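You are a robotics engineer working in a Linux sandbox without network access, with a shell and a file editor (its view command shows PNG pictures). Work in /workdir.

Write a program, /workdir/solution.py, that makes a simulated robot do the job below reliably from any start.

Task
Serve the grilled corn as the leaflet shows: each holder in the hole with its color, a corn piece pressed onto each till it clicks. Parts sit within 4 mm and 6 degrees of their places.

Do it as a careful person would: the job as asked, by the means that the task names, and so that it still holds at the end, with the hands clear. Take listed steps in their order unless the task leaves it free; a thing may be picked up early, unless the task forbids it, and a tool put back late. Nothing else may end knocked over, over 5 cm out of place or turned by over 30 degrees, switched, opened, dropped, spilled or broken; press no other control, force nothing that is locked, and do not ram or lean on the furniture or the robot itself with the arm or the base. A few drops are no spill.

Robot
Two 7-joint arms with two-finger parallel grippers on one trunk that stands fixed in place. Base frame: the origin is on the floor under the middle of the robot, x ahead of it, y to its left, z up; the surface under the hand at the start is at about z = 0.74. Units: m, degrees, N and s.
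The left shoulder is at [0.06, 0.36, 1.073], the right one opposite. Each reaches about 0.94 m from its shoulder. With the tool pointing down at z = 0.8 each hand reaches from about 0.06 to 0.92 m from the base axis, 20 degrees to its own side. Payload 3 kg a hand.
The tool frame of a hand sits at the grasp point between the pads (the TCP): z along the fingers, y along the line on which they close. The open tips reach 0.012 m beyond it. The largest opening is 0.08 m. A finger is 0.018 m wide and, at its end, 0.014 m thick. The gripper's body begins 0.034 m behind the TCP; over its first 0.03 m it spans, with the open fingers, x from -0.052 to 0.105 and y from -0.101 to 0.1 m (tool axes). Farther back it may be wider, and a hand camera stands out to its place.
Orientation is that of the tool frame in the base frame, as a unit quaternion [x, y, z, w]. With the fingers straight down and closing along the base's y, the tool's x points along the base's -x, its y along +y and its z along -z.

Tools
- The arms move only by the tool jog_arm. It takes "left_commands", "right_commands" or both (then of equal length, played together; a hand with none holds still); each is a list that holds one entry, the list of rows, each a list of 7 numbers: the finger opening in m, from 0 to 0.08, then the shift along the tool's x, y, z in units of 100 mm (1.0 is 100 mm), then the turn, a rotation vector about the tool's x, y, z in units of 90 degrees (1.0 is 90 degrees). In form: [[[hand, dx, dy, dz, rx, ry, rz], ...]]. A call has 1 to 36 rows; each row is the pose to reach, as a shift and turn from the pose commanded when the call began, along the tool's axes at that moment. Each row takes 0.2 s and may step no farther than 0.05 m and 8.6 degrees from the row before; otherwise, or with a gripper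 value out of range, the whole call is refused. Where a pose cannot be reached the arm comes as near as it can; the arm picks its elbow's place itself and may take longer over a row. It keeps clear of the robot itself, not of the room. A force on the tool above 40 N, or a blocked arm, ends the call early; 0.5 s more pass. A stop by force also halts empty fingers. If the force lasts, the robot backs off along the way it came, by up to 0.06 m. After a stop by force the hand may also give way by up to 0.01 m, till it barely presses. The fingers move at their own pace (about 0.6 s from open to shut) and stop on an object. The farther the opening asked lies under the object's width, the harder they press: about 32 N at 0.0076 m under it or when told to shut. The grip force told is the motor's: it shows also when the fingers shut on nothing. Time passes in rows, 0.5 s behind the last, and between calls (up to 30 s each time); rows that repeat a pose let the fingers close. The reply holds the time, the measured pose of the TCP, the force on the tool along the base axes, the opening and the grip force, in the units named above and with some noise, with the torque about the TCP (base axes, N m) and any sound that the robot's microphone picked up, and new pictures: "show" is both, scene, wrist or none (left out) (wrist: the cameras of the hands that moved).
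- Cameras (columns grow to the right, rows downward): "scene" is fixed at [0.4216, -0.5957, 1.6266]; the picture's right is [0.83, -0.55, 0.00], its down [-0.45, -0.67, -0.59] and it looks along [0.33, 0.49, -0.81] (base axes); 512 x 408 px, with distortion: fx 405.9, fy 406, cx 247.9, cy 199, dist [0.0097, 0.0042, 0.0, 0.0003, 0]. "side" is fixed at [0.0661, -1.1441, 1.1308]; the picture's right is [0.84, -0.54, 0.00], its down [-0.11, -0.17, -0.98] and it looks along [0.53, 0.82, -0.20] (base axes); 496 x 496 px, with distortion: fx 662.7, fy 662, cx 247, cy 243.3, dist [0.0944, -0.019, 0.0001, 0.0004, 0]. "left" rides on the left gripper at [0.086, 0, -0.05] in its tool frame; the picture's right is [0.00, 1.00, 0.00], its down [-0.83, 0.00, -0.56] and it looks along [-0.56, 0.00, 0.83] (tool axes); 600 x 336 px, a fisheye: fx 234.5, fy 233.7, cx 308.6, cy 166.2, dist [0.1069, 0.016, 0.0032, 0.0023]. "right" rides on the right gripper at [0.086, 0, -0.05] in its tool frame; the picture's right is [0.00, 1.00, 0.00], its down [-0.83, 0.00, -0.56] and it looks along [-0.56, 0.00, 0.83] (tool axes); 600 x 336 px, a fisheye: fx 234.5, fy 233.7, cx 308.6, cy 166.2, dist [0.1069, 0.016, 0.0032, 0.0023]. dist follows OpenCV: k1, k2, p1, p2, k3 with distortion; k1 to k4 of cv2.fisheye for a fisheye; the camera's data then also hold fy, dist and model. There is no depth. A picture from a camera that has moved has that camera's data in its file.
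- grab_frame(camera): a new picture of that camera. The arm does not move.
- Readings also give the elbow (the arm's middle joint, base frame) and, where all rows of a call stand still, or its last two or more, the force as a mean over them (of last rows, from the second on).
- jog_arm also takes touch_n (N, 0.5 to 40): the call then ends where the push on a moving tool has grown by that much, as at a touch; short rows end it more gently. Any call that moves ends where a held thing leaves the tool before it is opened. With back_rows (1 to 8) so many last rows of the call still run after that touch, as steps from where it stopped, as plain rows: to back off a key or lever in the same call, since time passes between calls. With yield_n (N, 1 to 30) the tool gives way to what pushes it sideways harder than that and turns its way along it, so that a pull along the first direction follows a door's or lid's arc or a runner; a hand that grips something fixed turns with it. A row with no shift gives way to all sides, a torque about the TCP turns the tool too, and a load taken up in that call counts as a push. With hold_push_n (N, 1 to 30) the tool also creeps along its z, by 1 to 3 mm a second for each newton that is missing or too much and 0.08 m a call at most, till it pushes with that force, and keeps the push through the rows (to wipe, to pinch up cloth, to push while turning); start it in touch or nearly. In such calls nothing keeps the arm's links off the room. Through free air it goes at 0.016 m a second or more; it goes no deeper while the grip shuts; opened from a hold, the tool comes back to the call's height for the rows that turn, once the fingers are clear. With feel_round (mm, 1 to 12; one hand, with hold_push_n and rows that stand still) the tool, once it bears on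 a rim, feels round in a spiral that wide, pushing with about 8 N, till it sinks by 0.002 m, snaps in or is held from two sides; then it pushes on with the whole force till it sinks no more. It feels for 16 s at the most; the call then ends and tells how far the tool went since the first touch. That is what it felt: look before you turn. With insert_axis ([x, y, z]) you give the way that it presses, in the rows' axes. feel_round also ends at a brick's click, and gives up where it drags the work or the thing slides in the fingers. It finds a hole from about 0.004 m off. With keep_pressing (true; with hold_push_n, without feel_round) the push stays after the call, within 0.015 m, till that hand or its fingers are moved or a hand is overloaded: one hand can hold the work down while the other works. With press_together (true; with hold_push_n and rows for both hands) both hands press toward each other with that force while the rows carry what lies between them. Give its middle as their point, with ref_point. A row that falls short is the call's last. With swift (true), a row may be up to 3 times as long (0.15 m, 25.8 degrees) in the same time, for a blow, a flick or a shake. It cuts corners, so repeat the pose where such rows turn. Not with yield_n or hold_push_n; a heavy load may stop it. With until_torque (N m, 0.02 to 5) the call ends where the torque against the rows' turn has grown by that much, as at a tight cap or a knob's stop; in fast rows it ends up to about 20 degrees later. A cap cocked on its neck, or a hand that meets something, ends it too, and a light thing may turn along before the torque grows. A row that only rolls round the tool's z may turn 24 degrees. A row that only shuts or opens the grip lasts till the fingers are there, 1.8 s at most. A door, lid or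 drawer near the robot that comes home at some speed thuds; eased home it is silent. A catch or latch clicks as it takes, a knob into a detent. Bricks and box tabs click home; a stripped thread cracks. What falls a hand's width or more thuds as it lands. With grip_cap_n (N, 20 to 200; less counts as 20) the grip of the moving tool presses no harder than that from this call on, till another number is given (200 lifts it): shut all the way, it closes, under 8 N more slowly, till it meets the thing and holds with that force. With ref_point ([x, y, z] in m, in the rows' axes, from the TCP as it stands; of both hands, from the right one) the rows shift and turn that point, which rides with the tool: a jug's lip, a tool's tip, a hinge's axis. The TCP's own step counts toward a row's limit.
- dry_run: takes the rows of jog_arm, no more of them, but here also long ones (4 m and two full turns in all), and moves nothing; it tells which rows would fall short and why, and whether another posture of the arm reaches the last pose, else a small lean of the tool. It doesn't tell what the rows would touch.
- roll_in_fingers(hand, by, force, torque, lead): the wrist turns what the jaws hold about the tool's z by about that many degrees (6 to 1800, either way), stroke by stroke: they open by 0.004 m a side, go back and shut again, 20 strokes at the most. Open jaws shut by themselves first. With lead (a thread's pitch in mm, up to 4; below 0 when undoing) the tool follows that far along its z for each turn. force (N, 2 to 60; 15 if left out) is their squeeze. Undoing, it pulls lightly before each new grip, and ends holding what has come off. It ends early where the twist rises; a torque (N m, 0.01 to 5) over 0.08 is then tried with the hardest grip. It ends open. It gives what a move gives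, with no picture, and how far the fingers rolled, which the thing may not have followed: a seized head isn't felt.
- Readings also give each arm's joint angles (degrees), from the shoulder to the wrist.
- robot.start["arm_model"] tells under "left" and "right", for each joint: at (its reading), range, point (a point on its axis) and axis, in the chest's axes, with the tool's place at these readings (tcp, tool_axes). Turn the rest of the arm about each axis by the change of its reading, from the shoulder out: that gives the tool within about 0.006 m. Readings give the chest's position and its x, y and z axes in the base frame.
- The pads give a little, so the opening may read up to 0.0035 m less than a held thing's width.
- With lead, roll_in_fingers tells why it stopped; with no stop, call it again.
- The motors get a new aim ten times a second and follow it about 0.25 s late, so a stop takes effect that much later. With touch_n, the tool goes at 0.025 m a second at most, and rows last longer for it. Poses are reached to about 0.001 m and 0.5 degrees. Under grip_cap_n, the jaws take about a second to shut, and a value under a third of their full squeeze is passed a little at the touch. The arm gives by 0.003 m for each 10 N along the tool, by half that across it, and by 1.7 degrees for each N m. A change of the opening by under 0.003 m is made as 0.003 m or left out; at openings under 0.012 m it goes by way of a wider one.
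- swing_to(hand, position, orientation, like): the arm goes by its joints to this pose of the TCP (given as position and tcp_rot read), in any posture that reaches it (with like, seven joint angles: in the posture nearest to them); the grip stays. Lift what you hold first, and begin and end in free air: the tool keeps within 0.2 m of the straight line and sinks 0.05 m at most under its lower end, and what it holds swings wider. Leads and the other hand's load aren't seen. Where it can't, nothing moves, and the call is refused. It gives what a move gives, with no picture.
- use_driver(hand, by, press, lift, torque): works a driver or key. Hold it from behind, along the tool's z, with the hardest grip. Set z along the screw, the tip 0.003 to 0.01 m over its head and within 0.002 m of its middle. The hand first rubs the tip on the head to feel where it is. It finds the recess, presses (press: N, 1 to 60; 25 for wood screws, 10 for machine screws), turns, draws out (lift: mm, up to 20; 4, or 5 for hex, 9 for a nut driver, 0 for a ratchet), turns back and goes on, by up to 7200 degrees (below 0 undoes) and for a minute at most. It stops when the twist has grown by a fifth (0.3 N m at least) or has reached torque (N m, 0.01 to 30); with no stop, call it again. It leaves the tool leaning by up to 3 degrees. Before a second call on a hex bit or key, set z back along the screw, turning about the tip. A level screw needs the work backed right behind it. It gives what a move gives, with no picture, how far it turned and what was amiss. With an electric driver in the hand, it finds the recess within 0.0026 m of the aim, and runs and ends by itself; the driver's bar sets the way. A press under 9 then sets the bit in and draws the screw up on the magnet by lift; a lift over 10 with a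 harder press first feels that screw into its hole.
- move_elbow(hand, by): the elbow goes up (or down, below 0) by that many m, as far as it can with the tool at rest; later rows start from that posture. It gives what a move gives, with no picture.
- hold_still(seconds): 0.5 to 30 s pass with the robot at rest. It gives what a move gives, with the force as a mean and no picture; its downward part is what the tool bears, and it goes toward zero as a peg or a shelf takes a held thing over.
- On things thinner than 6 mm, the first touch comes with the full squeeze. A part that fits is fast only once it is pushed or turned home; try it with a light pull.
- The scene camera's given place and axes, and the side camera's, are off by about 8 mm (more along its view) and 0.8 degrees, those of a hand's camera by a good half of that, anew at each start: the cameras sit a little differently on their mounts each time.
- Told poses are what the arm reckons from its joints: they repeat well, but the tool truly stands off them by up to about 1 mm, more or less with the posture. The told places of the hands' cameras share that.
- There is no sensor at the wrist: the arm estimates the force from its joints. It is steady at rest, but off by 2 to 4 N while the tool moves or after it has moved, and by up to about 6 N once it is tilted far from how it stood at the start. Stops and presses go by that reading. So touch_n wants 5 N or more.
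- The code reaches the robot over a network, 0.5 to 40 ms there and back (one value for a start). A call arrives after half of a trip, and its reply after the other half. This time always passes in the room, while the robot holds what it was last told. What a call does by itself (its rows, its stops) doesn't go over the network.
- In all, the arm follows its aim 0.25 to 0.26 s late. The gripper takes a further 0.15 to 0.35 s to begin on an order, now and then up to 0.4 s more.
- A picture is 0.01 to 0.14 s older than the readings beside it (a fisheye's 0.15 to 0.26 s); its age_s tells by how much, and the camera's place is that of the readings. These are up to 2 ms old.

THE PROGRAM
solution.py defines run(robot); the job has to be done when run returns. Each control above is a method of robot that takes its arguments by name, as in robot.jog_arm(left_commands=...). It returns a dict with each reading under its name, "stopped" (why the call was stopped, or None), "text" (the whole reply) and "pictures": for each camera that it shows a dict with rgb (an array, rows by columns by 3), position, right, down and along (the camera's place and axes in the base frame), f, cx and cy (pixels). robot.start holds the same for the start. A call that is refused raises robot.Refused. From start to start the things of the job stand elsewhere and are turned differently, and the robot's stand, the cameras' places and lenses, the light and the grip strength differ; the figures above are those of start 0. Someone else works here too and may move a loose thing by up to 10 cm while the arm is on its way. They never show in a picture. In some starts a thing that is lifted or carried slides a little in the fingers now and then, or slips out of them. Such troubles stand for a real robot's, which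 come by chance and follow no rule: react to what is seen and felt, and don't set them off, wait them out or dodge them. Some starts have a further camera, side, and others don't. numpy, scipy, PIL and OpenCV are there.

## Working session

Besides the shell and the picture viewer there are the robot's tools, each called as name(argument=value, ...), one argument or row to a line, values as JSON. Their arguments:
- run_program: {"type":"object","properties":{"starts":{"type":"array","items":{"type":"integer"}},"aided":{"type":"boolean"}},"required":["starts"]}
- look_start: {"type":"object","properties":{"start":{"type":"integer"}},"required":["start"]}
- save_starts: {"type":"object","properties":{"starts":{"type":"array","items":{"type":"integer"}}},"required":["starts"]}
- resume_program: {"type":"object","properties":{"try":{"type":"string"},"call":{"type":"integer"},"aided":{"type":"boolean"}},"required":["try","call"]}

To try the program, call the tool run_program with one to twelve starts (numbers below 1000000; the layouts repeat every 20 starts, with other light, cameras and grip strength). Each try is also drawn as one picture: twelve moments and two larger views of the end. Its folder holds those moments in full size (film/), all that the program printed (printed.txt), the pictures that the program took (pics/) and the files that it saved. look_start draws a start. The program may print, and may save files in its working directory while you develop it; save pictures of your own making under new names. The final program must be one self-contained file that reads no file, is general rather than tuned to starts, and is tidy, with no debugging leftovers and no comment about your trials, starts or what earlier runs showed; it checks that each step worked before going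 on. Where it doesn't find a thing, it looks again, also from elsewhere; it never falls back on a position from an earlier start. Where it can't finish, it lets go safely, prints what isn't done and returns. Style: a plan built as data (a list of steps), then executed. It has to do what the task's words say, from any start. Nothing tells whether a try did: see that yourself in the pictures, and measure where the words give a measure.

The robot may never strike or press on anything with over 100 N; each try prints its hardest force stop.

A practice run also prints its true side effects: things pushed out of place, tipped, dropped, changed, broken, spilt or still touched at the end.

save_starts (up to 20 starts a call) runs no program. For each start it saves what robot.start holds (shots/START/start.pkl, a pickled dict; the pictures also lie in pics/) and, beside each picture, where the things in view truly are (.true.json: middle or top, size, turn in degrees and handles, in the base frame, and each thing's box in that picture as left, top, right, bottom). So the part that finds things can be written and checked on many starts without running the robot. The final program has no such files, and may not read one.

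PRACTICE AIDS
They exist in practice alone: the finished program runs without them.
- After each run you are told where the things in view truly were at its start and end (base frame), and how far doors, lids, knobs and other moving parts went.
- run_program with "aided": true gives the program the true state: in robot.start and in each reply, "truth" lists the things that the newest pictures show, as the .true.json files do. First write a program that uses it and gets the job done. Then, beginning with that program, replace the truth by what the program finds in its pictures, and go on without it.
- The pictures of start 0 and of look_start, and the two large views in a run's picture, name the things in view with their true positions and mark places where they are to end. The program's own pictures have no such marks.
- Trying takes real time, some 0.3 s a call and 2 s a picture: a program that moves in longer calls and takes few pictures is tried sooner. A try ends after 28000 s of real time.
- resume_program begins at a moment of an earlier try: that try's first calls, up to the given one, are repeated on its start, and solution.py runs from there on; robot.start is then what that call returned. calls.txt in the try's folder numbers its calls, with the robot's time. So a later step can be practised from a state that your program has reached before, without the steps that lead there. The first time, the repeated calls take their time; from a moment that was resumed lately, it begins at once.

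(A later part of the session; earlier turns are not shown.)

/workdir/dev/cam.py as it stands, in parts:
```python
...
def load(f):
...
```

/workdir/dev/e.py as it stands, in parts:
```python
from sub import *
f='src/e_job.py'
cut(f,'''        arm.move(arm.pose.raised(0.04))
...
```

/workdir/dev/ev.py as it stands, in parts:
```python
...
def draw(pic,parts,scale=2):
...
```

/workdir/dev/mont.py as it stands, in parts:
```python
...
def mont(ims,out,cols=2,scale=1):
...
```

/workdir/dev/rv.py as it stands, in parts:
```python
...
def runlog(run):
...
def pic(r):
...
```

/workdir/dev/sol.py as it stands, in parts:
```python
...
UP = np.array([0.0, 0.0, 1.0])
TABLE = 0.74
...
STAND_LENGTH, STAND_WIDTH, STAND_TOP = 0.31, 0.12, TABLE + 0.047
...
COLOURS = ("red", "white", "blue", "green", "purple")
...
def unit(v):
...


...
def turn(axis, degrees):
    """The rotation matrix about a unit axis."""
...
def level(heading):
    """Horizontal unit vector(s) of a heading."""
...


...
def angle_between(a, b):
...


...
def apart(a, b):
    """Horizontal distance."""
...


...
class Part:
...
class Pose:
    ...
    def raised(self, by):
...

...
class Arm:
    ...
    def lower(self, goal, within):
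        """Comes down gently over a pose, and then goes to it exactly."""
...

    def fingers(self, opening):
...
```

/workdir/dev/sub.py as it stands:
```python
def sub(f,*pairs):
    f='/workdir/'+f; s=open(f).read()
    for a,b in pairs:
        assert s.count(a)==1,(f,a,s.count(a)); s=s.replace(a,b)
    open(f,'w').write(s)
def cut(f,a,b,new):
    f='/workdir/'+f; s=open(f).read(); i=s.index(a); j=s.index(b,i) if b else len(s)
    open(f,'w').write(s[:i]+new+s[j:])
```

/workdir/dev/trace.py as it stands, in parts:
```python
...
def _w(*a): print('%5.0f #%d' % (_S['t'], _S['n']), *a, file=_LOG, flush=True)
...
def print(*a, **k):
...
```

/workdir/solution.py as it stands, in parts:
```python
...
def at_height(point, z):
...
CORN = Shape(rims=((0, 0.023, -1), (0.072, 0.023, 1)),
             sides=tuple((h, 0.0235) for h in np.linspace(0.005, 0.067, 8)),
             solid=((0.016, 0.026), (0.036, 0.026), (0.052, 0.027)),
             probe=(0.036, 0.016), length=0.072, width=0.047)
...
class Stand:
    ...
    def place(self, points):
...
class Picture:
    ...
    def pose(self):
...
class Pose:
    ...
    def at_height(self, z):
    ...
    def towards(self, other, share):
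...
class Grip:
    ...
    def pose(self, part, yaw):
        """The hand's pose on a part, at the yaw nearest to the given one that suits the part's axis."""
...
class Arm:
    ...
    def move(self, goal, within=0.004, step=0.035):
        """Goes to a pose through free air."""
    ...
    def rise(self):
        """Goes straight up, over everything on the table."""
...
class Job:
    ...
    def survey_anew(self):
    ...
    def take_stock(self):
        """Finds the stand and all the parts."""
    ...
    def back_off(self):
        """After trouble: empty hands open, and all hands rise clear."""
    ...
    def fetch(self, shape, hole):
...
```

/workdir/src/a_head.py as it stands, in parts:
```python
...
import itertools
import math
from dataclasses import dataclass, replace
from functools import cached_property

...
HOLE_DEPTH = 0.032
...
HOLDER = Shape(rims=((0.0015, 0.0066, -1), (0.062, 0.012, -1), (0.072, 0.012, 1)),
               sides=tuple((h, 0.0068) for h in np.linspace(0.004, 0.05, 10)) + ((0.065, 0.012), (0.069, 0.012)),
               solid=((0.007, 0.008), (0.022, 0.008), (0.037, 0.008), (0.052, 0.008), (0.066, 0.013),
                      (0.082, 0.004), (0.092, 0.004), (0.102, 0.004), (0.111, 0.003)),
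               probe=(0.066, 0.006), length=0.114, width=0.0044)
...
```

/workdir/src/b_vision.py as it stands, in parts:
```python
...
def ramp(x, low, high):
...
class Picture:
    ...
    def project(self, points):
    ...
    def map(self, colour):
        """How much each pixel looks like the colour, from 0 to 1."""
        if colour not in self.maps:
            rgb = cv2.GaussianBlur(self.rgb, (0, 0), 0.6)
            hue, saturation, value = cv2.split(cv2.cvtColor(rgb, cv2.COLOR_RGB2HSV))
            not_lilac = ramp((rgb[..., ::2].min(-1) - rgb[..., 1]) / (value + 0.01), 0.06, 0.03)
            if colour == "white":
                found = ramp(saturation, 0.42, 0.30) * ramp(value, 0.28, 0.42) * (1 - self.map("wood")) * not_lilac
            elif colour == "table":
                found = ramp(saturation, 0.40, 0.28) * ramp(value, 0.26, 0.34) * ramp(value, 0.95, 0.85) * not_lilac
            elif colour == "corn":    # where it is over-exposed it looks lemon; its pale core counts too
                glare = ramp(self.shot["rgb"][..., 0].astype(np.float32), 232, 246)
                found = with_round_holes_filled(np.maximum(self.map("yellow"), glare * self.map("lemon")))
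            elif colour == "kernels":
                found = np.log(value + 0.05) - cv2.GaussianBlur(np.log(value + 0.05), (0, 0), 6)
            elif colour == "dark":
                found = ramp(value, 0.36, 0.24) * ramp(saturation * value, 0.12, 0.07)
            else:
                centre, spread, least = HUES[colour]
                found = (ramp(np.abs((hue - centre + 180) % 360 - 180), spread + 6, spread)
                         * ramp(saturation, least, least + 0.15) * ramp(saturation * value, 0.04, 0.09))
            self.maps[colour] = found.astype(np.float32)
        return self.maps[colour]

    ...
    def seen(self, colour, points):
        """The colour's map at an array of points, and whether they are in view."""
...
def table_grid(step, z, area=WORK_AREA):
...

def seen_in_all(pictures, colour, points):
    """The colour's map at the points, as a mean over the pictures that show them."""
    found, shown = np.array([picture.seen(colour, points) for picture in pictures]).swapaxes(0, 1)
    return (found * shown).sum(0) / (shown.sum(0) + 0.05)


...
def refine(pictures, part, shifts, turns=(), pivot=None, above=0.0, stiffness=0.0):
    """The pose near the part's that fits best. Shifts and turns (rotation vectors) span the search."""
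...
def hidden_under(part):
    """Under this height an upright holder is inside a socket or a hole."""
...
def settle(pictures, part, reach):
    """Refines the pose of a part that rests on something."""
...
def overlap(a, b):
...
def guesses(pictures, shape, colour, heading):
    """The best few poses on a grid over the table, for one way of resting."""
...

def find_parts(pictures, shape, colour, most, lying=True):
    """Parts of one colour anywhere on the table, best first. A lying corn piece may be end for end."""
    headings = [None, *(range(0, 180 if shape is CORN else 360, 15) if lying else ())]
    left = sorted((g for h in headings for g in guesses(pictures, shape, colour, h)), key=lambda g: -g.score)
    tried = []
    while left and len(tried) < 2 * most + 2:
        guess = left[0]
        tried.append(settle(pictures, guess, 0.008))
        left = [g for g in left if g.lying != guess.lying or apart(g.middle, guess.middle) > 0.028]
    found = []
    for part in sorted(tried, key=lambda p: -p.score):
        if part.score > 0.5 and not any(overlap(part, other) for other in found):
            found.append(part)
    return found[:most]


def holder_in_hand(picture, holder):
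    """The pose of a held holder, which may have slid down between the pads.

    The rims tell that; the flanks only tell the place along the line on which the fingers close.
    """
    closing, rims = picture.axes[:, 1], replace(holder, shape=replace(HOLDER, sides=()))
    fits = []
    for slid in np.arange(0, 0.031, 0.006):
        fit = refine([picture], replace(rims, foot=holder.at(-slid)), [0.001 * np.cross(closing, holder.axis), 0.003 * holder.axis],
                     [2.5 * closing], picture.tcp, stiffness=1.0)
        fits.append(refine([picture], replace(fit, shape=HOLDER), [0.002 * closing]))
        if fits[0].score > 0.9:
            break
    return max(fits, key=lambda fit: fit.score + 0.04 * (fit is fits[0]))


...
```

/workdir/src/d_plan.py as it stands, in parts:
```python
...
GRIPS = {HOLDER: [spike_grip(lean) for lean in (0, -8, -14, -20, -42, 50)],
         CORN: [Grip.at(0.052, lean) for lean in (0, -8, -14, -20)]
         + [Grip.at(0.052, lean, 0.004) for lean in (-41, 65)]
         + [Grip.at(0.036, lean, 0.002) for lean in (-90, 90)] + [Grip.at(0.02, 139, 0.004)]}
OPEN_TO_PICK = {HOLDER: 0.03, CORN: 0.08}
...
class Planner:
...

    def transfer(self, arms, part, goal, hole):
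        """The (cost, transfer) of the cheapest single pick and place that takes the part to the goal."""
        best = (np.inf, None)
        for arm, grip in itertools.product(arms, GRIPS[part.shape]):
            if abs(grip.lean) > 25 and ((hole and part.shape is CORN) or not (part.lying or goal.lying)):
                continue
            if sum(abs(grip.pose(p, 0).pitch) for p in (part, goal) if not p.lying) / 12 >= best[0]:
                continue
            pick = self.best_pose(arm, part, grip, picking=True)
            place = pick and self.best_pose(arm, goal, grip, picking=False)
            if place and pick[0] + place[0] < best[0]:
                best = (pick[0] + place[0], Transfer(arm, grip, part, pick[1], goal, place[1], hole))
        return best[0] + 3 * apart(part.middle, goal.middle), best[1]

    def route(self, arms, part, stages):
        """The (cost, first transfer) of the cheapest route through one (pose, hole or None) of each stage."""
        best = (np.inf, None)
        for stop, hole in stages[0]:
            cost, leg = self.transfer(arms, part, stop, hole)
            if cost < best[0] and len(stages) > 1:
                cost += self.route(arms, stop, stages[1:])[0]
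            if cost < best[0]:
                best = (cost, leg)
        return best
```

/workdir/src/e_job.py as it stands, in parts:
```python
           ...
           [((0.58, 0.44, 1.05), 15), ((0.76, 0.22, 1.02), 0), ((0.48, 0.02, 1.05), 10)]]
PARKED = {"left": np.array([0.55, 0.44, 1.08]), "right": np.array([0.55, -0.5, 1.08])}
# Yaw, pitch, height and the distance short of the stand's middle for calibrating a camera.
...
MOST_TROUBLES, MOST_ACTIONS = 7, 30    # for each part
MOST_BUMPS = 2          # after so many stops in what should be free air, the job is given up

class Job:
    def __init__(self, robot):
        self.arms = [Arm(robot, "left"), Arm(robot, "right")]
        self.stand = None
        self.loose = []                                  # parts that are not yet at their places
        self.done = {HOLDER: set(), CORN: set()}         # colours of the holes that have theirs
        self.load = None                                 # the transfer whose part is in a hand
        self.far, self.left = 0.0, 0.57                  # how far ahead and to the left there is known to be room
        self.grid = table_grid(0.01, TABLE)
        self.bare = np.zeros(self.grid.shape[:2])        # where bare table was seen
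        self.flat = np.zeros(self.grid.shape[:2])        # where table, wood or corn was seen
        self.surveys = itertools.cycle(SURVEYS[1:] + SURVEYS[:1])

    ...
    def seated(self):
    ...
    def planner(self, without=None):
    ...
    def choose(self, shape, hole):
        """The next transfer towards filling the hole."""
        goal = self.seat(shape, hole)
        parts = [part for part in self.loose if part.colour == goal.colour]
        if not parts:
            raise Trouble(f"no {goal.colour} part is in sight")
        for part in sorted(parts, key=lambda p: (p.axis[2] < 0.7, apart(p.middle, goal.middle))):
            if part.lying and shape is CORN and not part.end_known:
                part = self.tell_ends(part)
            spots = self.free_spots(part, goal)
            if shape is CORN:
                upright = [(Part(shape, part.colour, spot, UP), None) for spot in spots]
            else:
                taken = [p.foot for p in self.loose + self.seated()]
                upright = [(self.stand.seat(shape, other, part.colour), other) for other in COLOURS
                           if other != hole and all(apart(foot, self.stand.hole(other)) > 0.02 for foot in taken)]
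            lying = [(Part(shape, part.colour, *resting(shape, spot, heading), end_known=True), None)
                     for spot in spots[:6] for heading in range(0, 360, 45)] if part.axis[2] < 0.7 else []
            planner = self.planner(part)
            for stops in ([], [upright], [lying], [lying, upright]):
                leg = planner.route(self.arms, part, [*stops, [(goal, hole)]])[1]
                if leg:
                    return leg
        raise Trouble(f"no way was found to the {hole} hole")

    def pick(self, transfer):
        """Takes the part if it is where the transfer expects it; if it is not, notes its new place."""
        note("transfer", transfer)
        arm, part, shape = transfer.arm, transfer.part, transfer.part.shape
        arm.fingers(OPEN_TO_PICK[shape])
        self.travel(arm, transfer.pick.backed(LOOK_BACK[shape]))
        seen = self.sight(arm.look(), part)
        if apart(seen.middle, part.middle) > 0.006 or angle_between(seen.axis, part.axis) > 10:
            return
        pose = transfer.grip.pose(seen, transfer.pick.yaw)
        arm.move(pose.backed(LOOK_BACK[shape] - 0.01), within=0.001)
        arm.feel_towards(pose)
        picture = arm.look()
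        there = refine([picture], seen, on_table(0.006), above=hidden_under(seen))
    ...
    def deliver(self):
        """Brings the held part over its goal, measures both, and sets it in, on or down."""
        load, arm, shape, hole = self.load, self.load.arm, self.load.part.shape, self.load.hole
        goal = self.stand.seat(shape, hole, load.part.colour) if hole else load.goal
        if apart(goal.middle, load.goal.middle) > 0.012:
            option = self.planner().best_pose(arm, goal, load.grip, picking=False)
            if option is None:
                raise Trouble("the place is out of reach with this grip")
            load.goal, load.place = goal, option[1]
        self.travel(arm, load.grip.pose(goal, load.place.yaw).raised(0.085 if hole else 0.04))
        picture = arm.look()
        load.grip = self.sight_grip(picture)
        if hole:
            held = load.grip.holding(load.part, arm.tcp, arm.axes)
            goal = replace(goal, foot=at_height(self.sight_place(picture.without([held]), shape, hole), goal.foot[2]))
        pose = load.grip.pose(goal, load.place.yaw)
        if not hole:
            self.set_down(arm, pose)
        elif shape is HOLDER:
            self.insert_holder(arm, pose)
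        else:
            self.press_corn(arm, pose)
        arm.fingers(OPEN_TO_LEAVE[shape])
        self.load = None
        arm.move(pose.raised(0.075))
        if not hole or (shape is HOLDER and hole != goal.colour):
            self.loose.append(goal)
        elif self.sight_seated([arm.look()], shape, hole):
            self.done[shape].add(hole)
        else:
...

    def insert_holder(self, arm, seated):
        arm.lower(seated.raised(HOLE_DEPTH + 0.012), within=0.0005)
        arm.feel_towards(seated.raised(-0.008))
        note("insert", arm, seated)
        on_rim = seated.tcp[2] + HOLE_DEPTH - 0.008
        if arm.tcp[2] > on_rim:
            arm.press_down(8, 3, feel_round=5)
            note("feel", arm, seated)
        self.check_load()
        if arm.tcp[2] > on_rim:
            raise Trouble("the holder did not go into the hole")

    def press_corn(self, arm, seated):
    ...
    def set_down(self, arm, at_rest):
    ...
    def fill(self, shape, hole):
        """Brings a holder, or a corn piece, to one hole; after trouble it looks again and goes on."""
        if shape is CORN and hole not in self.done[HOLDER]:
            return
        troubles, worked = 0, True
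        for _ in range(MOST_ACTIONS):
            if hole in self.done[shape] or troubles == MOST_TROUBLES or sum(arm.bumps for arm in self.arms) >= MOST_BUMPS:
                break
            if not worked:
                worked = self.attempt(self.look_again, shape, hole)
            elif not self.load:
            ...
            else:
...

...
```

View /workdir/view/a.png

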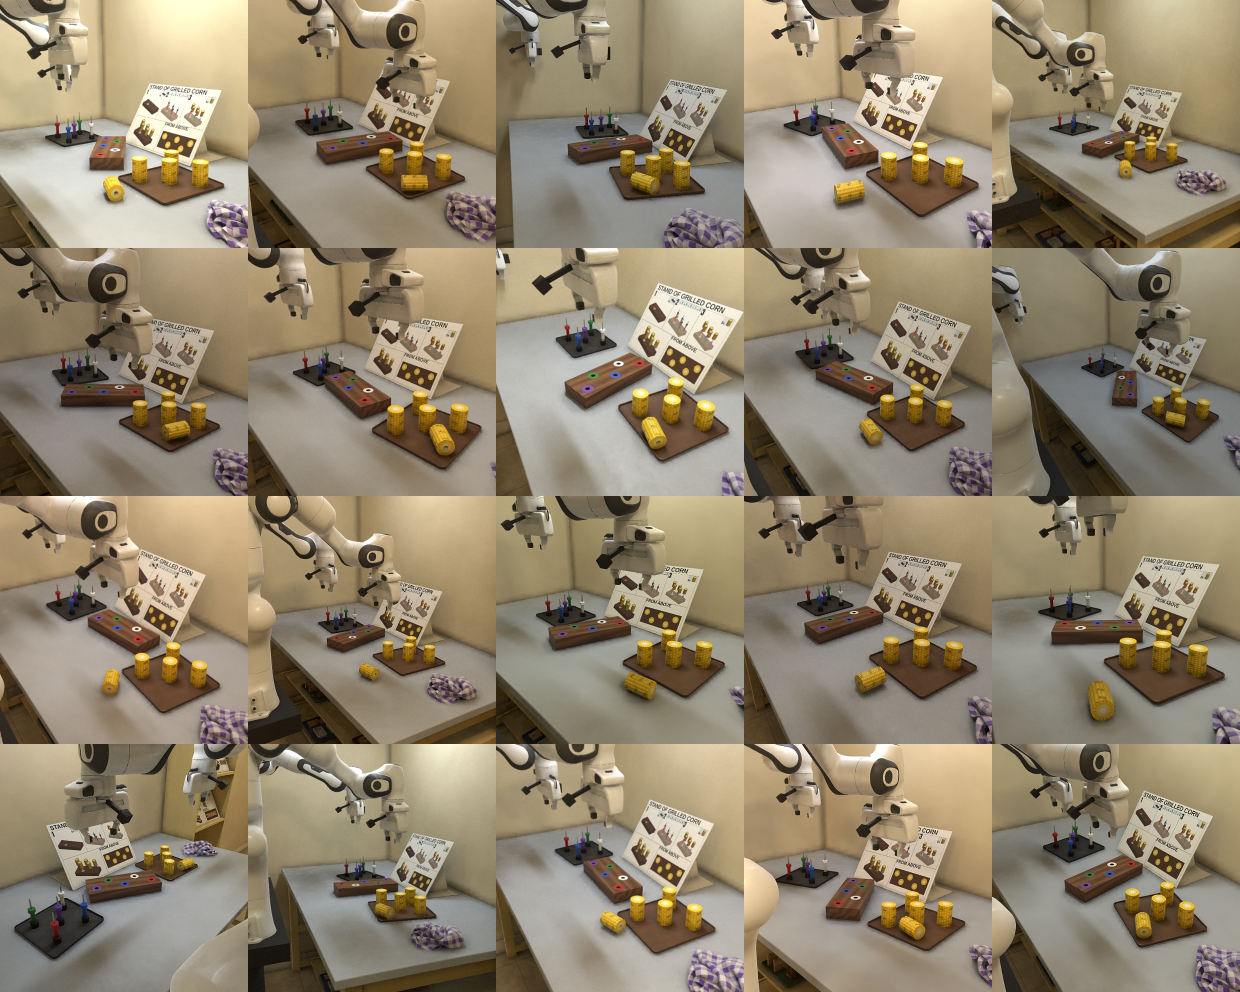

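```bash
cd /workdir; python3 - <<'EOF'
import sys; sys.path.insert(0,'dev')
from sub import *
sub('src/e_job.py',
('''PARKED = {"left": np.array([0.55, 0.44, 1.08]), "right": np.array([0.55, -0.5, 1.08])}''','''PARKED = {"left": np.array([0.6, 0.44, 1.18]), "right": np.array([0.6, -0.53, 1.18])}'''),
('''        self.surveys = itertools''','''        self.tries = Counter()                           # how often each (arm, grip) was tried for the present hole
        self.surveys = itertools'''),
('''            planner = self.planner(part)
            for stops in ([], [upright], [lying], [lying, upright]):
                leg = planner.route(self.arms, part, [*stops, [(goal, hole)]])[1]''','''            planner = self.planner(part)
            holds = [hold for hold in itertools.product(self.arms, GRIPS[shape]) if self.tries[hold] < MOST_TRIES]
            for stops in ([], [upright], [lying], [lying, upright]):
                leg = planner.route(holds, part, [*stops, [(goal, hole)]])[1]'''),
('''        arm.fingers(OPEN_TO_PICK[shape])
''','''        self.tries[arm, transfer.grip] += 1
        arm.fingers(OPEN_TO_PICK[shape])
'''),
('''        troubles, worked = 0, True
''','''        troubles, worked = 0, True
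        self.tries.clear()
'''),
('''MOST_BUMPS = 2 ''','''MOST_TRIES = 3          # with the same arm and grip, before another way is sought
MOST_BUMPS = 2 '''),
('''        if not hole:
            self.set_down(arm, pose)
        elif shape is HOLDER:
            self.insert_holder(arm, pose)
        else:
            self.press_corn(arm, pose)''','''        if hidden_under(goal):
            self.insert_holder(arm, pose, hidden_under(goal) - goal.foot[2])
        elif hole:
            self.press_corn(arm, pose)
        else:
            self.set_down(arm, pose)'''),
('''    def insert_holder(self, arm, seated):
        arm.lower(seated.raised(HOLE_DEPTH + 0.012), within=0.0005)''','''    def insert_holder(self, arm, seated, depth):
        arm.lower(seated.raised(depth + 0.008), within=0.0005)'''),
('''        on_rim = seated.tcp[2] + HOLE_DEPTH - 0.008''','''        on_rim = seated.tcp[2] + depth - 0.011'''),
('''.raised(0.085 if hole else 0.04))''','''.raised(0.085 if hole else 0.045))'''),
)
sub('src/d_plan.py',
('def transfer(self, arms, part, goal, hole):','def transfer(self, holds, part, goal, hole):'),
('''single pick and place that takes the part to the goal."""''','''pick and place, with one (arm, grip) of the holds, to the goal."""'''),
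('for arm, grip in itertools.product(arms, GRIPS[part.shape]):','for arm, grip in holds:'),
('def route(self, arms,','def route(self, holds,'),('self.transfer(arms,','self.transfer(holds,'),('self.route(arms,','self.route(holds,'))
sub('src/a_head.py',('import math\n','import math\nfrom collections import Counter\n'))
EOF
cd dev; python3 rv.py 016_start48 3 1 101 103 105 107 109 111 2>&1 | tail -2; python3 - <<'EOF'
from rv import *
for run in ('016_start44','016_start48'):
    L=runlog(run); print(run,[ (k,L[k]['side'][0]) for k in L if (k>575 and k<650 and run[-1]=='4') or (95<k<150 and run[-1]=='8')])
EOF
```

```text
      ~^^^^^^^^
KeyError: 103
016_start44 [(576, 'r'), (578, 'r'), (581, 'r'), (584, 'r'), (586, 'r'), (590, 'l'), (592, 'l'), (594, 'l'), (597, 'r'), (599, 'r'), (601, 'r'), (603, 'r'), (605, 'r'), (609, 'l'), (611, 'l'), (613, 'l'), (616, 'l'), (619, 'l'), (621, 'l'), (626, 'r'), (628, 'r'), (630, 'r'), (633, 'r'), (636, 'r'), (638, 'r'), (642, 'l'), (644, 'l'), (646, 'l'), (649, 'r')]
016_start48 [(96, 'l'), (101, 'r'), (104, 'r'), (106, 'r'), (108, 'r'), (110, 'r'), (113, 'l'), (115, 'l'), (117, 'l'), (119, 'l'), (121, 'l'), (123, 'l'), (128, 'r'), (130, 'r'), (132, 'r'), (135, 'r'), (138, 'r'), (140, 'r'), (145, 'l'), (147, 'l'), (149, 'l')]
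```

```bash
cd /workdir; cat > dev/dropdata.py <<'EOF'

def _run(robot):
    job = Job(robot); job.take_stock()
    rng = np.random.default_rng(int(robot.start["left_position"][0] * 1e4))
    for shape, holes in ((HOLDER, ["white"] + list(rng.permutation(["red", "blue", "green", "purple"]))[:3]), (CORN, ["red", "blue", "green"])):
        for hole in holes:
            try:
                job.fetch(shape, hole)
                if not job.load: continue
                arm = job.load.arm
                if rng.random() < 0.35:
                    arm.move(arm.pose.raised(rng.uniform(0, 0.08)))
                else:
                    arm.move(arm.pose.at_height(0.955))
                    arm.move(arm.pose.towards(job.load.place.at_height(0.955), min(1, rng.uniform(0.1, 1.2))))
                arm.fingers(0.06 if shape is HOLDER else 0.08); job.load = None
                arm.rise()
            except Trouble as e:
                _w('T', e); job.load = None; job.back_off()
    _w('SURVEY')
    for _ in range(3): job.survey_anew()
EOF
cat src/*.py dev/trace.py dev/dropdata.py > solution.py; python3 -m py_compile solution.py
```

```text
(no output)
```

run_program(
  starts=[1,4,7,12,15,18],
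  aided=true,
)

```text
start 1: the program ran to its end; ended at 320 s after 180 calls; force stops 0; side effects: none; picture: runs/018_start1/film.png
truly, at the start (base frame, m): corn stand middle [0.631, 0.002, 0.763], turned 169.0 degrees; red corn holder middle [0.621, 0.44, 0.801], turned -98.0 degrees; white corn holder middle [0.723, 0.304, 0.801], turned -98.0 degrees; blue corn holder middle [0.604, 0.321, 0.801], turned -98.0 degrees; green corn holder middle [0.74, 0.423, 0.801], turned -98.0 degrees; purple corn holder middle [0.672, 0.372, 0.801], turned -98.0 degrees; grilled corn piece middle [0.739, -0.197, 0.78], turned 87.0 degrees; grilled corn piece middle [0.731, -0.329, 0.78], turned 87.0 degrees; grilled corn piece middle [0.669, -0.259, 0.78], turned 87.0 degrees; grilled corn piece middle [0.607, -0.189, 0.78], turned 87.0 degrees; grilled corn piece middle [0.593, -0.34, 0.768], turned 145.0 degrees; brown prep tray middle [0.669, -0.259, 0.745], turned -93.0 degrees; black prep tray middle [0.672, 0.372, 0.752], turned -98.0 degrees; napkin middle [0.626, -0.534, 0.757], its own corners [[0.604, -0.535, 0.74], [0.559, -0.607, 0.741], [0.653, -0.536, 0.741], [0.661, -0.41, 0.743]], 23% lying open; corn leaflet middle [0.913, 0.08, 0.873], turned -90.0 degrees
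truly, at the end (base frame, m): corn stand middle [0.631, 0.002, 0.763], turned 169.0 degrees; red corn holder middle [0.621, 0.44, 0.801], turned -98.0 degrees; white corn holder middle [0.696, 0.026, 0.844], turned -122.0 degrees; blue corn holder middle [0.604, 0.32, 0.801], turned -99.0 degrees; green corn holder middle [0.741, 0.423, 0.801], turned -105.0 degrees; purple corn holder middle [0.509, 0.0, 0.812], turned -145.0 degrees; grilled corn piece middle [0.729, -0.187, 0.78], turned 85.0 degrees; grilled corn piece middle [0.731, -0.329, 0.78], turned 87.0 degrees; grilled corn piece middle [0.67, -0.099, 0.763], turned 66.0 degrees; grilled corn piece middle [0.598, -0.081, 0.776], turned 46.0 degrees; grilled corn piece middle [0.598, -0.333, 0.768], turned 57.0 degrees; corn leaflet middle [0.913, 0.08, 0.873], turned -90.0 degrees; napkin middle [0.626, -0.534, 0.757], its own corners [[0.604, -0.535, 0.74], [0.559, -0.607, 0.741], [0.653, -0.536, 0.741], [0.661, -0.41, 0.743]], 23% lying open; black prep tray middle [0.672, 0.372, 0.752], turned -98.0 degrees

start 4: the program ran to its end; ended at 342 s after 183 calls; force stops 0; side effects: none; picture: runs/018_start4/film.png
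truly, at the start (base frame, m): corn stand middle [0.681, -0.203, 0.763], turned 15.0 degrees; red corn holder middle [0.643, 0.272, 0.801], turned -79.0 degrees; white corn holder middle [0.784, 0.177, 0.801], turned -79.0 degrees; blue corn holder middle [0.666, 0.154, 0.801], turned -79.0 degrees; green corn holder middle [0.761, 0.295, 0.801], turned -79.0 degrees; purple corn holder middle [0.713, 0.224, 0.801], turned -79.0 degrees; grilled corn piece middle [0.784, -0.374, 0.78], turned 90.0 degrees; grilled corn piece middle [0.784, -0.506, 0.78], turned 90.0 degrees; grilled corn piece middle [0.718, -0.44, 0.78], turned 90.0 degrees; grilled corn piece middle [0.652, -0.374, 0.78], turned 90.0 degrees; grilled corn piece middle [0.522, -0.505, 0.764], turned 55.0 degrees; brown prep tray middle [0.718, -0.44, 0.745], turned -90.0 degrees; black prep tray middle [0.713, 0.224, 0.752], turned -79.0 degrees
truly, at the end (base frame, m): corn stand middle [0.681, -0.203, 0.763], turned 15.0 degrees; red corn holder middle [0.643, 0.272, 0.801], turned -79.0 degrees; white corn holder middle [0.79, 0.013, 0.752], turned -152.0 degrees; blue corn holder middle [0.675, -0.168, 0.844], turned -102.0 degrees; green corn holder middle [0.761, 0.294, 0.801], turned -79.0 degrees; purple corn holder middle [0.592, 0.013, 0.752], turned -132.0 degrees; grilled corn piece middle [0.785, -0.364, 0.78], turned 90.0 degrees; grilled corn piece middle [0.784, -0.506, 0.78], turned 90.0 degrees; grilled corn piece middle [0.691, -0.347, 0.772], turned -173.0 degrees; grilled corn piece middle [0.651, -0.375, 0.78], turned 90.0 degrees; grilled corn piece middle [0.522, -0.505, 0.764], turned 55.0 degrees; black prep tray middle [0.713, 0.224, 0.752], turned -79.0 degrees
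truly, parts that move: pink mailer right front ear turns from 90 (shut) to 0 (open) degrees: -0 at the start, -0 to -0 on the way, -0 at the end; pink mailer front wall turns from 90 (shut) to 0 (open) degrees: 0 at the start, 0 to 0 on the way, 0 at the end; pink mailer left front ear turns from 90 (shut) to 0 (open) degrees: -0 at the start, -0 to -0 on the way, -0 at the end

start 7: the program ran to its end; ended at 329 s after 184 calls; force stops 0; side effects: none; picture: runs/018_start7/film.png
truly, at the start (base frame, m): corn stand middle [0.606, -0.098, 0.763], turned -168.0 degrees; red corn holder middle [0.598, 0.305, 0.801], turned -88.0 degrees; white corn holder middle [0.722, 0.189, 0.801], turned -88.0 degrees; blue corn holder middle [0.602, 0.185, 0.801], turned -88.0 degrees; green corn holder middle [0.718, 0.309, 0.801], turned -88.0 degrees; purple corn holder middle [0.66, 0.247, 0.801], turned -88.0 degrees; grilled corn piece middle [0.737, -0.291, 0.78], turned 87.0 degrees; grilled corn piece middle [0.731, -0.423, 0.78], turned 87.0 degrees; grilled corn piece middle [0.668, -0.354, 0.78], turned 87.0 degrees; grilled corn piece middle [0.605, -0.285, 0.78], turned 87.0 degrees; grilled corn piece middle [0.574, -0.396, 0.768], turned 72.0 degrees; brown prep tray middle [0.668, -0.354, 0.745], turned -93.0 degrees
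truly, at the end (base frame, m): corn stand middle [0.606, -0.098, 0.763], turned -168.0 degrees; red corn holder middle [0.598, 0.306, 0.801], turned -88.0 degrees; white corn holder middle [0.637, 0.067, 0.752], turned 167.0 degrees; blue corn holder middle [0.577, 0.092, 0.752], turned -140.0 degrees; green corn holder middle [0.659, 0.177, 0.801], turned -101.0 degrees; purple corn holder middle [0.493, -0.147, 0.812], turned -121.0 degrees; grilled corn piece middle [0.737, -0.292, 0.78], turned 87.0 degrees; grilled corn piece middle [0.731, -0.423, 0.78], turned 87.0 degrees; grilled corn piece middle [0.633, -0.199, 0.769], turned -166.0 degrees; grilled corn piece middle [0.605, -0.285, 0.78], turned 87.0 degrees; grilled corn piece middle [0.573, -0.396, 0.768], turned 163.0 degrees; black prep tray middle [0.66, 0.248, 0.752], turned -88.0 degrees; corn leaflet middle [0.907, -0.094, 0.873], turned -89.0 degrees

start 12: the program ran to its end; ended at 314 s after 178 calls; force stops 0; side effects: grilled cob4 was dropped, not set down; grilled cob3 was dropped, not set down; grilled cob1 was dropped, not set down; picture: runs/018_start12/film.png
truly, at the start (base frame, m): corn stand middle [0.611, -0.024, 0.763], turned 161.0 degrees; red corn holder middle [0.621, 0.314, 0.801], turned -93.0 degrees; white corn holder middle [0.734, 0.187, 0.801], turned -93.0 degrees; blue corn holder middle [0.614, 0.194, 0.801], turned -93.0 degrees; green corn holder middle [0.741, 0.307, 0.801], turned -93.0 degrees; purple corn holder middle [0.678, 0.25, 0.801], turned -93.0 degrees; grilled corn piece middle [0.728, -0.319, 0.78], turned 89.0 degrees; grilled corn piece middle [0.725, -0.451, 0.78], turned 89.0 degrees; grilled corn piece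 middle [0.66, -0.383, 0.78], turned 89.0 degrees; grilled corn piece middle [0.596, -0.315, 0.78], turned 89.0 degrees; grilled corn piece middle [0.476, -0.399, 0.764], turned -173.0 degrees; brown prep tray middle [0.66, -0.383, 0.745], turned -91.0 degrees; black prep tray middle [0.678, 0.25, 0.752], turned -93.0 degrees
truly, at the end (base frame, m): corn stand middle [0.611, -0.024, 0.763], turned 161.0 degrees; red corn holder middle [0.622, 0.313, 0.801], turned -88.0 degrees; white corn holder middle [0.73, 0.023, 0.751], turned 68.0 degrees; blue corn holder middle [0.615, 0.193, 0.801], turned -98.0 degrees; green corn holder middle [0.741, 0.307, 0.801], turned -96.0 degrees; purple corn holder middle [0.678, 0.25, 0.801], turned -93.0 degrees; grilled corn piece middle [0.757, -0.193, 0.764], turned 151.0 degrees; grilled corn piece middle [0.725, -0.451, 0.78], turned 89.0 degrees; grilled corn piece middle [0.562, 0.019, 0.823], turned 128.0 degrees; grilled corn piece middle [0.602, -0.083, 0.823], turned 110.0 degrees; grilled corn piece middle [0.476, -0.399, 0.764], turned -173.0 degrees; black prep tray middle [0.678, 0.25, 0.752], turned -93.0 degrees; corn leaflet middle [0.91, -0.094, 0.873], turned -90.0 degrees

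start 15: the program ran to its end; ended at 314 s after 179 calls; force stops 0; side effects: grilled cob1 was dropped, not set down; grilled cob3 was dropped, not set down; grilled cob4 was dropped, not set down; picture: runs/018_start15/film.png
truly, at the start (base frame, m): corn stand middle [0.657, -0.001, 0.763], turned 62.0 degrees; red corn holder middle [0.588, 0.36, 0.801], turned -82.0 degrees; white corn holder middle [0.723, 0.257, 0.801], turned -82.0 degrees; blue corn holder middle [0.604, 0.241, 0.801], turned -82.0 degrees; green corn holder middle [0.707, 0.376, 0.801], turned -82.0 degrees; purple corn holder middle [0.655, 0.308, 0.801], turned -82.0 degrees; grilled corn piece middle [0.731, -0.263, 0.78], turned 87.0 degrees; grilled corn piece middle [0.725, -0.395, 0.78], turned 87.0 degrees; grilled corn piece middle [0.662, -0.326, 0.78], turned 87.0 degrees; grilled corn piece middle [0.599, -0.256, 0.78], turned 87.0 degrees; grilled corn piece middle [0.573, -0.366, 0.768], turned -99.0 degrees; black prep tray middle [0.655, 0.308, 0.752], turned -82.0 degrees; brown prep tray middle [0.662, -0.326, 0.745], turned -93.0 degrees
truly, at the end (base frame, m): corn stand middle [0.657, -0.001, 0.763], turned 62.0 degrees; red corn holder middle [0.588, 0.36, 0.801], turned -82.0 degrees; white corn holder middle [0.723, 0.257, 0.801], turned -82.0 degrees; blue corn holder middle [0.604, 0.24, 0.801], turned -94.0 degrees; green corn holder middle [0.706, 0.375, 0.801], turned -79.0 degrees; purple corn holder middle [0.655, 0.309, 0.801], turned -78.0 degrees; grilled corn piece middle [0.694, -0.16, 0.776], turned 96.0 degrees; grilled corn piece middle [0.725, -0.395, 0.78], turned 87.0 degrees; grilled corn piece middle [0.753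, -0.071, 0.764], turned -120.0 degrees; grilled corn piece middle [0.58, -0.094, 0.823], turned 103.0 degrees; grilled corn piece middle [0.565, -0.365, 0.768], turned 170.0 degrees; black prep tray middle [0.655, 0.308, 0.752], turned -82.0 degrees; corn leaflet middle [0.905, -0.049, 0.873], turned -90.0 degrees; napkin middle [0.626, -0.634, 0.757], its own corners [[0.604, -0.635, 0.74], [0.558, -0.707, 0.741], [0.653, -0.636, 0.741], [0.661, -0.51, 0.743]], 23% lying open

start 18: the program ran to its end; ended at 318 s after 171 calls; force stops 0; side effects: none; picture: runs/018_start18/film.png
truly, at the start (base frame, m): corn stand middle [0.673, 0.02, 0.763], turned 37.0 degrees; red corn holder middle [0.627, 0.415, 0.801], turned -66.0 degrees; white corn holder middle [0.785, 0.353, 0.801], turned -66.0 degrees; blue corn holder middle [0.676, 0.305, 0.801], turned -66.0 degrees; green corn holder middle [0.737, 0.463, 0.801], turned -66.0 degrees; purple corn holder middle [0.706, 0.384, 0.801], turned -66.0 degrees; grilled corn piece middle [0.77, -0.195, 0.78], turned 95.0 degrees; grilled corn piece middle [0.78, -0.326, 0.78], turned 95.0 degrees; grilled corn piece middle [0.709, -0.266, 0.78], turned 95.0 degrees; grilled corn piece middle [0.638, -0.205, 0.78], turned 95.0 degrees; grilled corn piece middle [0.642, -0.301, 0.768], turned -100.0 degrees; brown prep tray middle [0.709, -0.266, 0.745], turned -85.0 degrees; black prep tray middle [0.706, 0.384, 0.752], turned -66.0 degrees; napkin middle [0.676, -0.584, 0.757], its own corners [[0.654, -0.585, 0.74], [0.609, -0.657, 0.741], [0.703, -0.586, 0.741], [0.711, -0.46, 0.743]], 23% lying open
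truly, at the end (base frame, m): corn stand middle [0.673, 0.02, 0.763], turned 37.0 degrees; red corn holder middle [0.627, 0.415, 0.801], turned -65.0 degrees; white corn holder middle [0.785, 0.352, 0.801], turned -62.0 degrees; blue corn holder middle [0.676, 0.305, 0.801], turned -66.0 degrees; green corn holder middle [0.738, 0.18, 0.797], turned -89.0 degrees; purple corn holder middle [0.674, 0.252, 0.759], turned 86.0 degrees; grilled corn piece middle [0.682, -0.01, 0.823], turned 111.0 degrees; grilled corn piece middle [0.78, -0.326, 0.78], turned 95.0 degrees; grilled corn piece middle [0.736, 0.036, 0.823], turned 117.0 degrees; grilled corn piece middle [0.585, -0.078, 0.823], turned 140.0 degrees; grilled corn piece middle [0.65, -0.303, 0.768], turned -11.0 degrees; napkin middle [0.676, -0.584, 0.757], its own corners [[0.654, -0.585, 0.74], [0.609, -0.657, 0.741], [0.703, -0.586, 0.741], [0.711, -0.46, 0.743]], 23% lying open; corn leaflet middle [0.963, 0.03, 0.873], turned -90.0 degrees
```

```bash
cd /workdir/dev; cat > t22.py <<'EOF'
from rv import *
def last(run):
    L=runlog(run); K=sorted(L)[-18:]
    T={}
    for k in K:
        for t in L[k]['truth']:
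            if 'holder' in t['name']: T[t['name']]=t
            elif 'piece' in t['name']:
                if not any('piece' in u['name'] and math.dist(u['centre'],t['centre'])<.02 for u in T.values()): T['c%d'%len(T)]=t
    return L,K,list(T.values())
if __name__=='__main__':
  ims=[]
  for run in ('018_start1','018_start4','018_start7','018_start12'):
    L,K,T=last(run); t=[t for t in T if 'white' in t['name']][0]; print(t)
    c=np.array(t['centre']); V=[]
    for k in K:
        P=pic(L[k]); u=P.project(c).round().astype(int)
        if P.seen('white',c[None])[1][0]>.9 and 60<u[0]<540 and 50<u[1]<286: V.append((np.linalg.norm(P.pose()[0]-c),k,P,u))
    V.sort(key=lambda v:v[0]); print(len(V))
    for d,k,P,u in V[:4]:
        ims.append(draw(P,[],3)[(u[1]-50)*3:(u[1]+50)*3,(u[0]-60)*3:(u[0]+60)*3])
  mont(ims,'../view/a.png',4,1)
EOF
python3 t22.py
```

```text
{'name': 'white corn holder', 'centre': [0.696, 0.026, 0.844], 'size': [0.024, 0.024, 0.114], 'yaw': -122.0, 'tilt': 0, 'foot_top_z': [0.787, 0.901]}
12
{'name': 'white corn holder', 'centre': [0.79, 0.013, 0.752], 'size': [0.024, 0.024, 0.114], 'yaw': -152.0, 'tilt': 85, 'foot_top_z': [0.732, 0.771]}
16
{'name': 'white corn holder', 'centre': [0.637, 0.067, 0.752], 'size': [0.024, 0.024, 0.114], 'yaw': 167.0, 'tilt': 85, 'foot_top_z': [0.735, 0.769]}
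11
{'name': 'white corn holder', 'centre': [0.73, 0.023, 0.751], 'size': [0.024, 0.024, 0.114], 'yaw': 68.0, 'tilt': 85, 'foot_top_z': [0.732, 0.77]}
15
```

View /workdir/view/a.png

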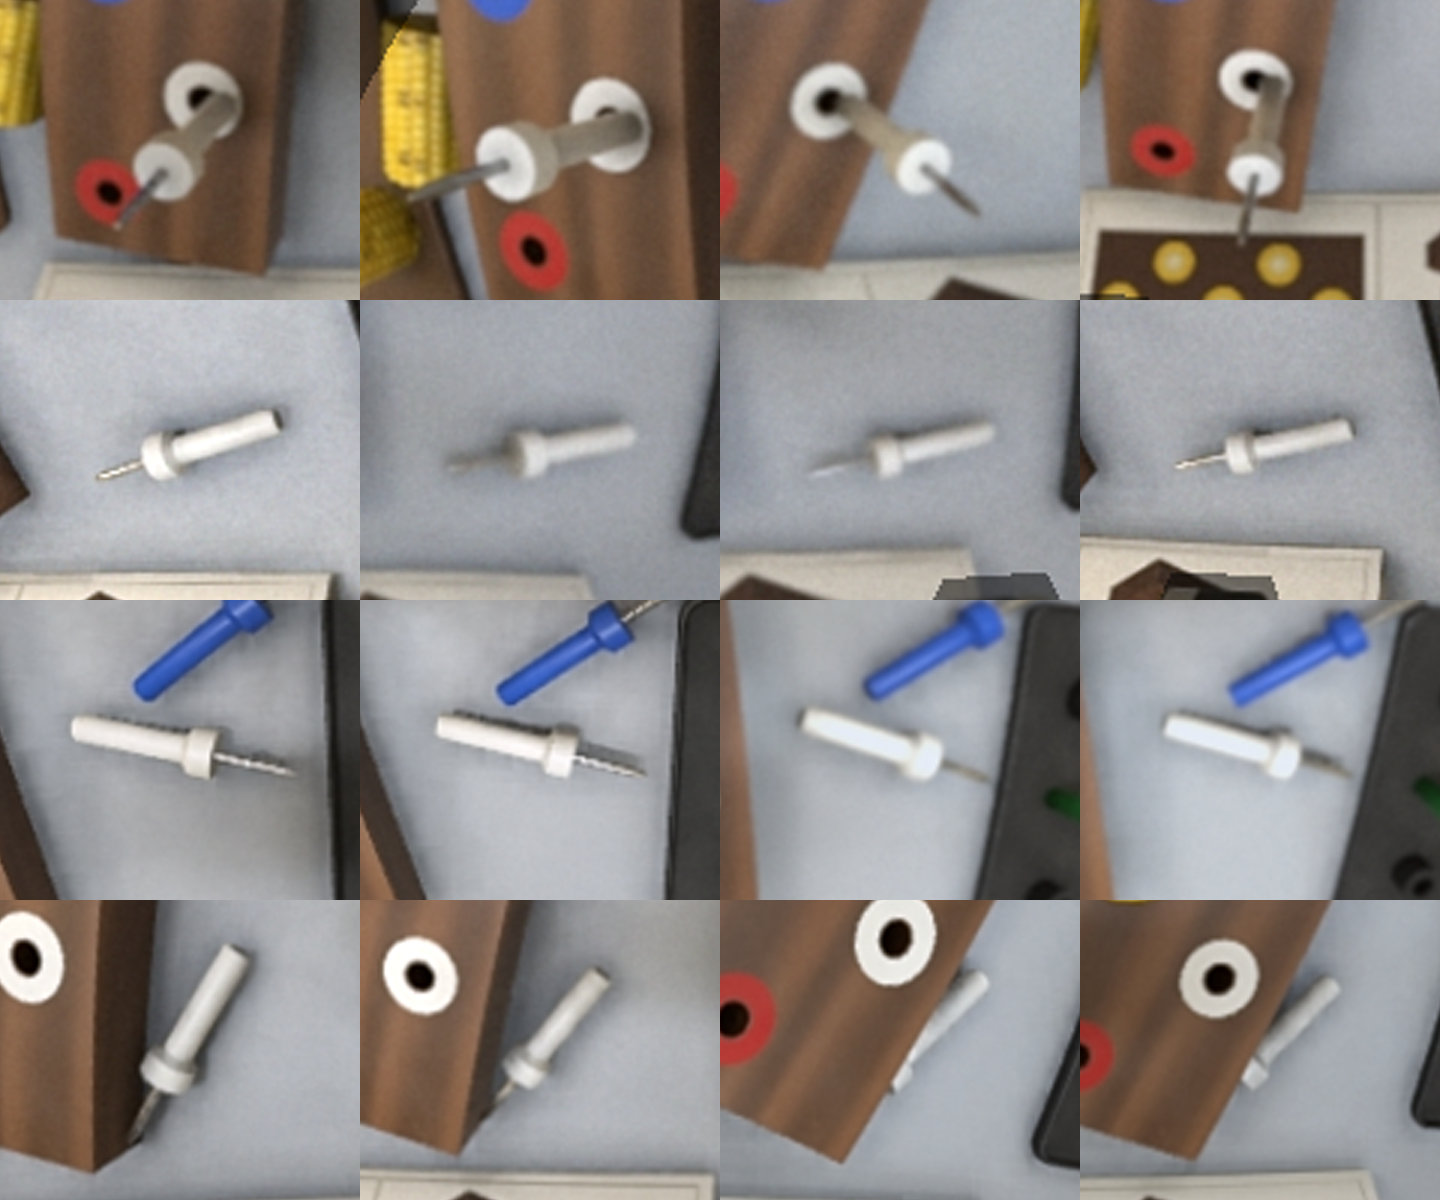

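```bash
cd /workdir; python3 - <<'EOF'
import sys; sys.path.insert(0,'dev')
from sub import *
sub('src/b_vision.py',
('''            elif colour == "dark":''','''            elif colour == "bright":    # white, and lighter than what lies around it
                found = self.map("white") * ramp(cv2.morphologyEx(value, cv2.MORPH_TOPHAT, np.ones((31, 31))) / (value + 0.01), 0.08, 0.18)
            elif colour == "dark":'''))
cut('src/b_vision.py','def find_parts(','def holder_in_hand','''def distinct(parts, most):
    """The best parts that match well enough and do not overlap."""
    found = []
    for part in sorted(parts, key=lambda p: -p.score):
        if part.score > 0.5 and not any(overlap(part, other) for other in found):
            found.append(part)
    return found[:most]


def find_resting(pictures, shape, colour, most):
    """Holders in their sockets, or corn that stands or lies on the table. A lying piece may be end for end."""
    headings = [None, *(range(0, 180, 15) if shape is CORN else ())]
    left = sorted((g for h in headings for g in guesses(pictures, shape, colour, h)), key=lambda g: -g.score)
    tried = []
    while left and len(tried) < 2 * most + 2:
        guess = left[0]
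        tried.append(settle(pictures, guess, 0.008))
        left = [g for g in left if g.lying != guess.lying or apart(g.middle, guess.middle) > 0.028]
    return distinct(tried, most)


def find_fallen(pictures, shape, colour, most):
    """Parts in any pose and on anything: they fill the space in which all views show their colour."""
    step, (height, radius) = 0.005, shape.probe
    space = np.stack([table_grid(step, z) for z in np.arange(TABLE + 0.002, STAND_TOP + 0.085, step)])
    agreed = np.array([seen_in_all(pictures, "bright" if colour == "white" else colour, layer, 0.5) for layer in space])
    ...


''')
EOF
grep -n "find_parts\|seen_in_all(" src/*.py | wc -l
```

```text
9
```

```bash
cd /workdir; python3 - <<'EOF'
import sys; sys.path.insert(0,'dev')
from sub import *
sub('src/b_vision.py',
('''    return (found * shown).sum(0) / (shown.sum(0) + 0.05)''','''    return (found * shown).sum(0) / np.maximum(shown.sum(0), least_views)'''),
('def seen_in_all(pictures, colour, points):','def seen_in_all(pictures, colour, points, least_views=1):'))
cut('src/b_vision.py','def find_fallen(','def holder_in_hand','''def rough_poses(pictures, shape, colour, count):
    """Poses of any tilt in which a shape fills the space where the views agree on its colour."""
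    step, (height, _) = 0.005, shape.probe
    space = np.stack([table_grid(step, z) for z in np.arange(TABLE + 0.002, STAND_TOP + 0.09, step)])
    agreed = np.array([seen_in_all(pictures, "bright" if colour == "white" else colour, layer, 2) for layer in space])
    cells = np.argwhere(cv2.blur(agreed, (1, 1)) > 0.7)[:, ::-1] if False else np.argwhere(agreed > 0.7)
    around = level(np.arange(0, 360, 90))
    inner = np.concatenate([(h - height) * UP + 0.5 * r * around for h, r in shape.sides])
    outer = np.concatenate([(h - height) * UP + (r + 0.009) * around for h, r in shape.sides])
    padded, poses = np.pad(agreed, 16), []
    for tilt, heading in [(0, 0), *itertools.product(range(15, 91 if shape is CORN else 136, 15), range(0, 360, 15))]:
        rotation = turn(UP, heading) @ turn((0, 1, 0), tilt)
        shares = [padded[tuple((cells[:, None] + 16 + np.rint(points @ rotation.T / step).astype(int)[:, ::-1]).T)].mean(0)
                  for points in (inner, outer)]
        fill = shares[0] - 0.6 * shares[1]
        poses += [Part(shape, colour, space[tuple(cells[i])] - height * rotation[:, 2], rotation[:, 2], fill[i])
                  for i in np.argsort(-fill)[:300]]
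    chosen = []
    for pose in sorted(poses, key=lambda pose: -pose.score):
        if all(apart(pose.middle, other.middle) > 0.028 for other in chosen):
            chosen.append(pose)
            if len(chosen) == count: break
    return chosen


def settle_freely(pictures, part):
    for reach in (0.008, 0.004, 0.002):
        side = unit(np.cross(UP, part.axis + [1e-3, 0, 0]))
        third = np.cross(part.axis, side)
        part = refine(pictures, part, reach * np.eye(3))
        part = refine(pictures, part, [reach * side], [1500 * reach * third])
        part = refine(pictures, part, [reach * third], [1500 * reach * side])
    return part


''')
EOF
cd dev; cat > t23.py <<'EOF'
from t22 import *
for run in sys.argv[1:]:
    L,K,T=last(run); P=[pic(L[k]) for k in K[:12]]
    for shape,col in [(HOLDER,c) for c in COLOURS]+[(CORN,'corn')]:
        t0=time.time(); R=rough_poses(P,shape,col,3 if shape is HOLDER else 7); t1=time.time()
        F=[settle_freely(P,p) for p in R]; t2=time.time()
        TT=[t for t in T if (col+' corn' if shape is HOLDER else 'piece') in t['name']]
        o=''
        for r,f in zip(R,F):
            t=min(TT,key=lambda t:math.dist(t['centre'],f.middle)); d=math.dist(t['centre'],f.middle)
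            o+=(' [%.2f>%.2f %s t%s/%.0f z%.0f]'%(r.score,f.score,((f.middle-t['centre'])*1000).round().astype(int),t.get('tilt'),angle_between(f.axis,UP),t['centre'][2]*1000) if d<.03 else ' (%.2f>%.2f)'%(r.score,f.score))
        print(run[4:],col,'%.0f+%.0fs'%(t1-t0,t2-t1),o,flush=True)
EOF
python3 t23.py 018_start1 018_start4 018_start7
```

```text
start1 red 4+18s  [0.76>0.53 [2 0 1] t0/9 z801] (0.46>0.16) [0.29>0.29 [4 6 5] t0/52 z801]
start1 white 18+20s  (0.79>0.70) (0.78>0.68) (0.76>0.69)
start1 blue 5+21s  [0.75>0.66 [ 0 -1 13] t0/2 z801] (0.42>-0.15) (0.31>-0.05)
start1 green 5+25s  [0.72>0.49 [-6 -9 10] t0/18 z801] (0.41>-0.02) [0.38>0.42 [1 1 2] t0/14 z801]
start1 purple 6+26s  [0.62>0.43 [ 1 -2  5] t0/18 z812] (0.48>0.01) (0.45>0.10)
start1 corn 11+36s  [0.82>0.94 [0 0 1] t90/90 z768] [0.75>0.40 [  9 -16 -19] t0/68 z780] [0.75>0.94 [0 0 1] t90/89 z768] [0.74>0.50 [-1  0  3] t90/90 z763] (0.74>0.42) [0.73>0.91 [ 0 -1  2] t0/1 z780] [0.71>0.89 [0 0 1] t0/1 z780]
start4 red 6+19s  [0.72>0.48 [0 0 1] t0/2 z801] (0.51>0.14) (0.27>-0.07)
start4 white 20+20s  (0.84>0.65) (0.84>0.66) (0.83>0.65)
start4 blue 6+26s  [0.71>0.80 [ 0 -1  0] t0/0 z844] (0.31>0.08) (0.13>-0.23)
start4 green 6+26s  [0.72>0.49 [-5 -2  9] t0/11 z801] (0.47>0.14) (0.29>0.10)
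start4 purple 6+18s  [0.91>0.93 [ 0  0 -1] t85/85 z752] (0.87>0.52) (0.69>0.20)
start4 corn 8+39s  [0.89>0.83 [-1 -1 -2] t90/89 z764] (0.78>0.57) [0.75>0.54 [ -4 -12  -6] t90/74 z764] [0.75>0.35 [  5  -7 -19] t0/40 z780] [0.75>0.40 [-11  16  14] t90/51 z764] [0.71>0.48 [-4 -6  9] t97/61 z772] (0.70>0.52)
start7 red 6+26s  [0.69>0.44 [-2 -5  7] t0/11 z801] (0.48>0.05) (0.34>0.09)
start7 white 32+24s  (0.78>0.39) (0.77>0.62) (0.77>0.63)
start7 blue 6+24s  [0.89>0.92 [-2  2  0] t85/85 z752] (0.84>0.52) (0.42>0.10)
start7 green 6+26s  [0.70>0.68 [-2  0  2] t0/0 z801] (0.39>-0.04) (0.20>-0.15)
start7 purple 7+26s  (0.75>0.07) (0.72>0.21) (0.68>0.19)
Still running in the background as job /tmp/bash_jobs.1000/56078fe7efdc (pid 5325).
```

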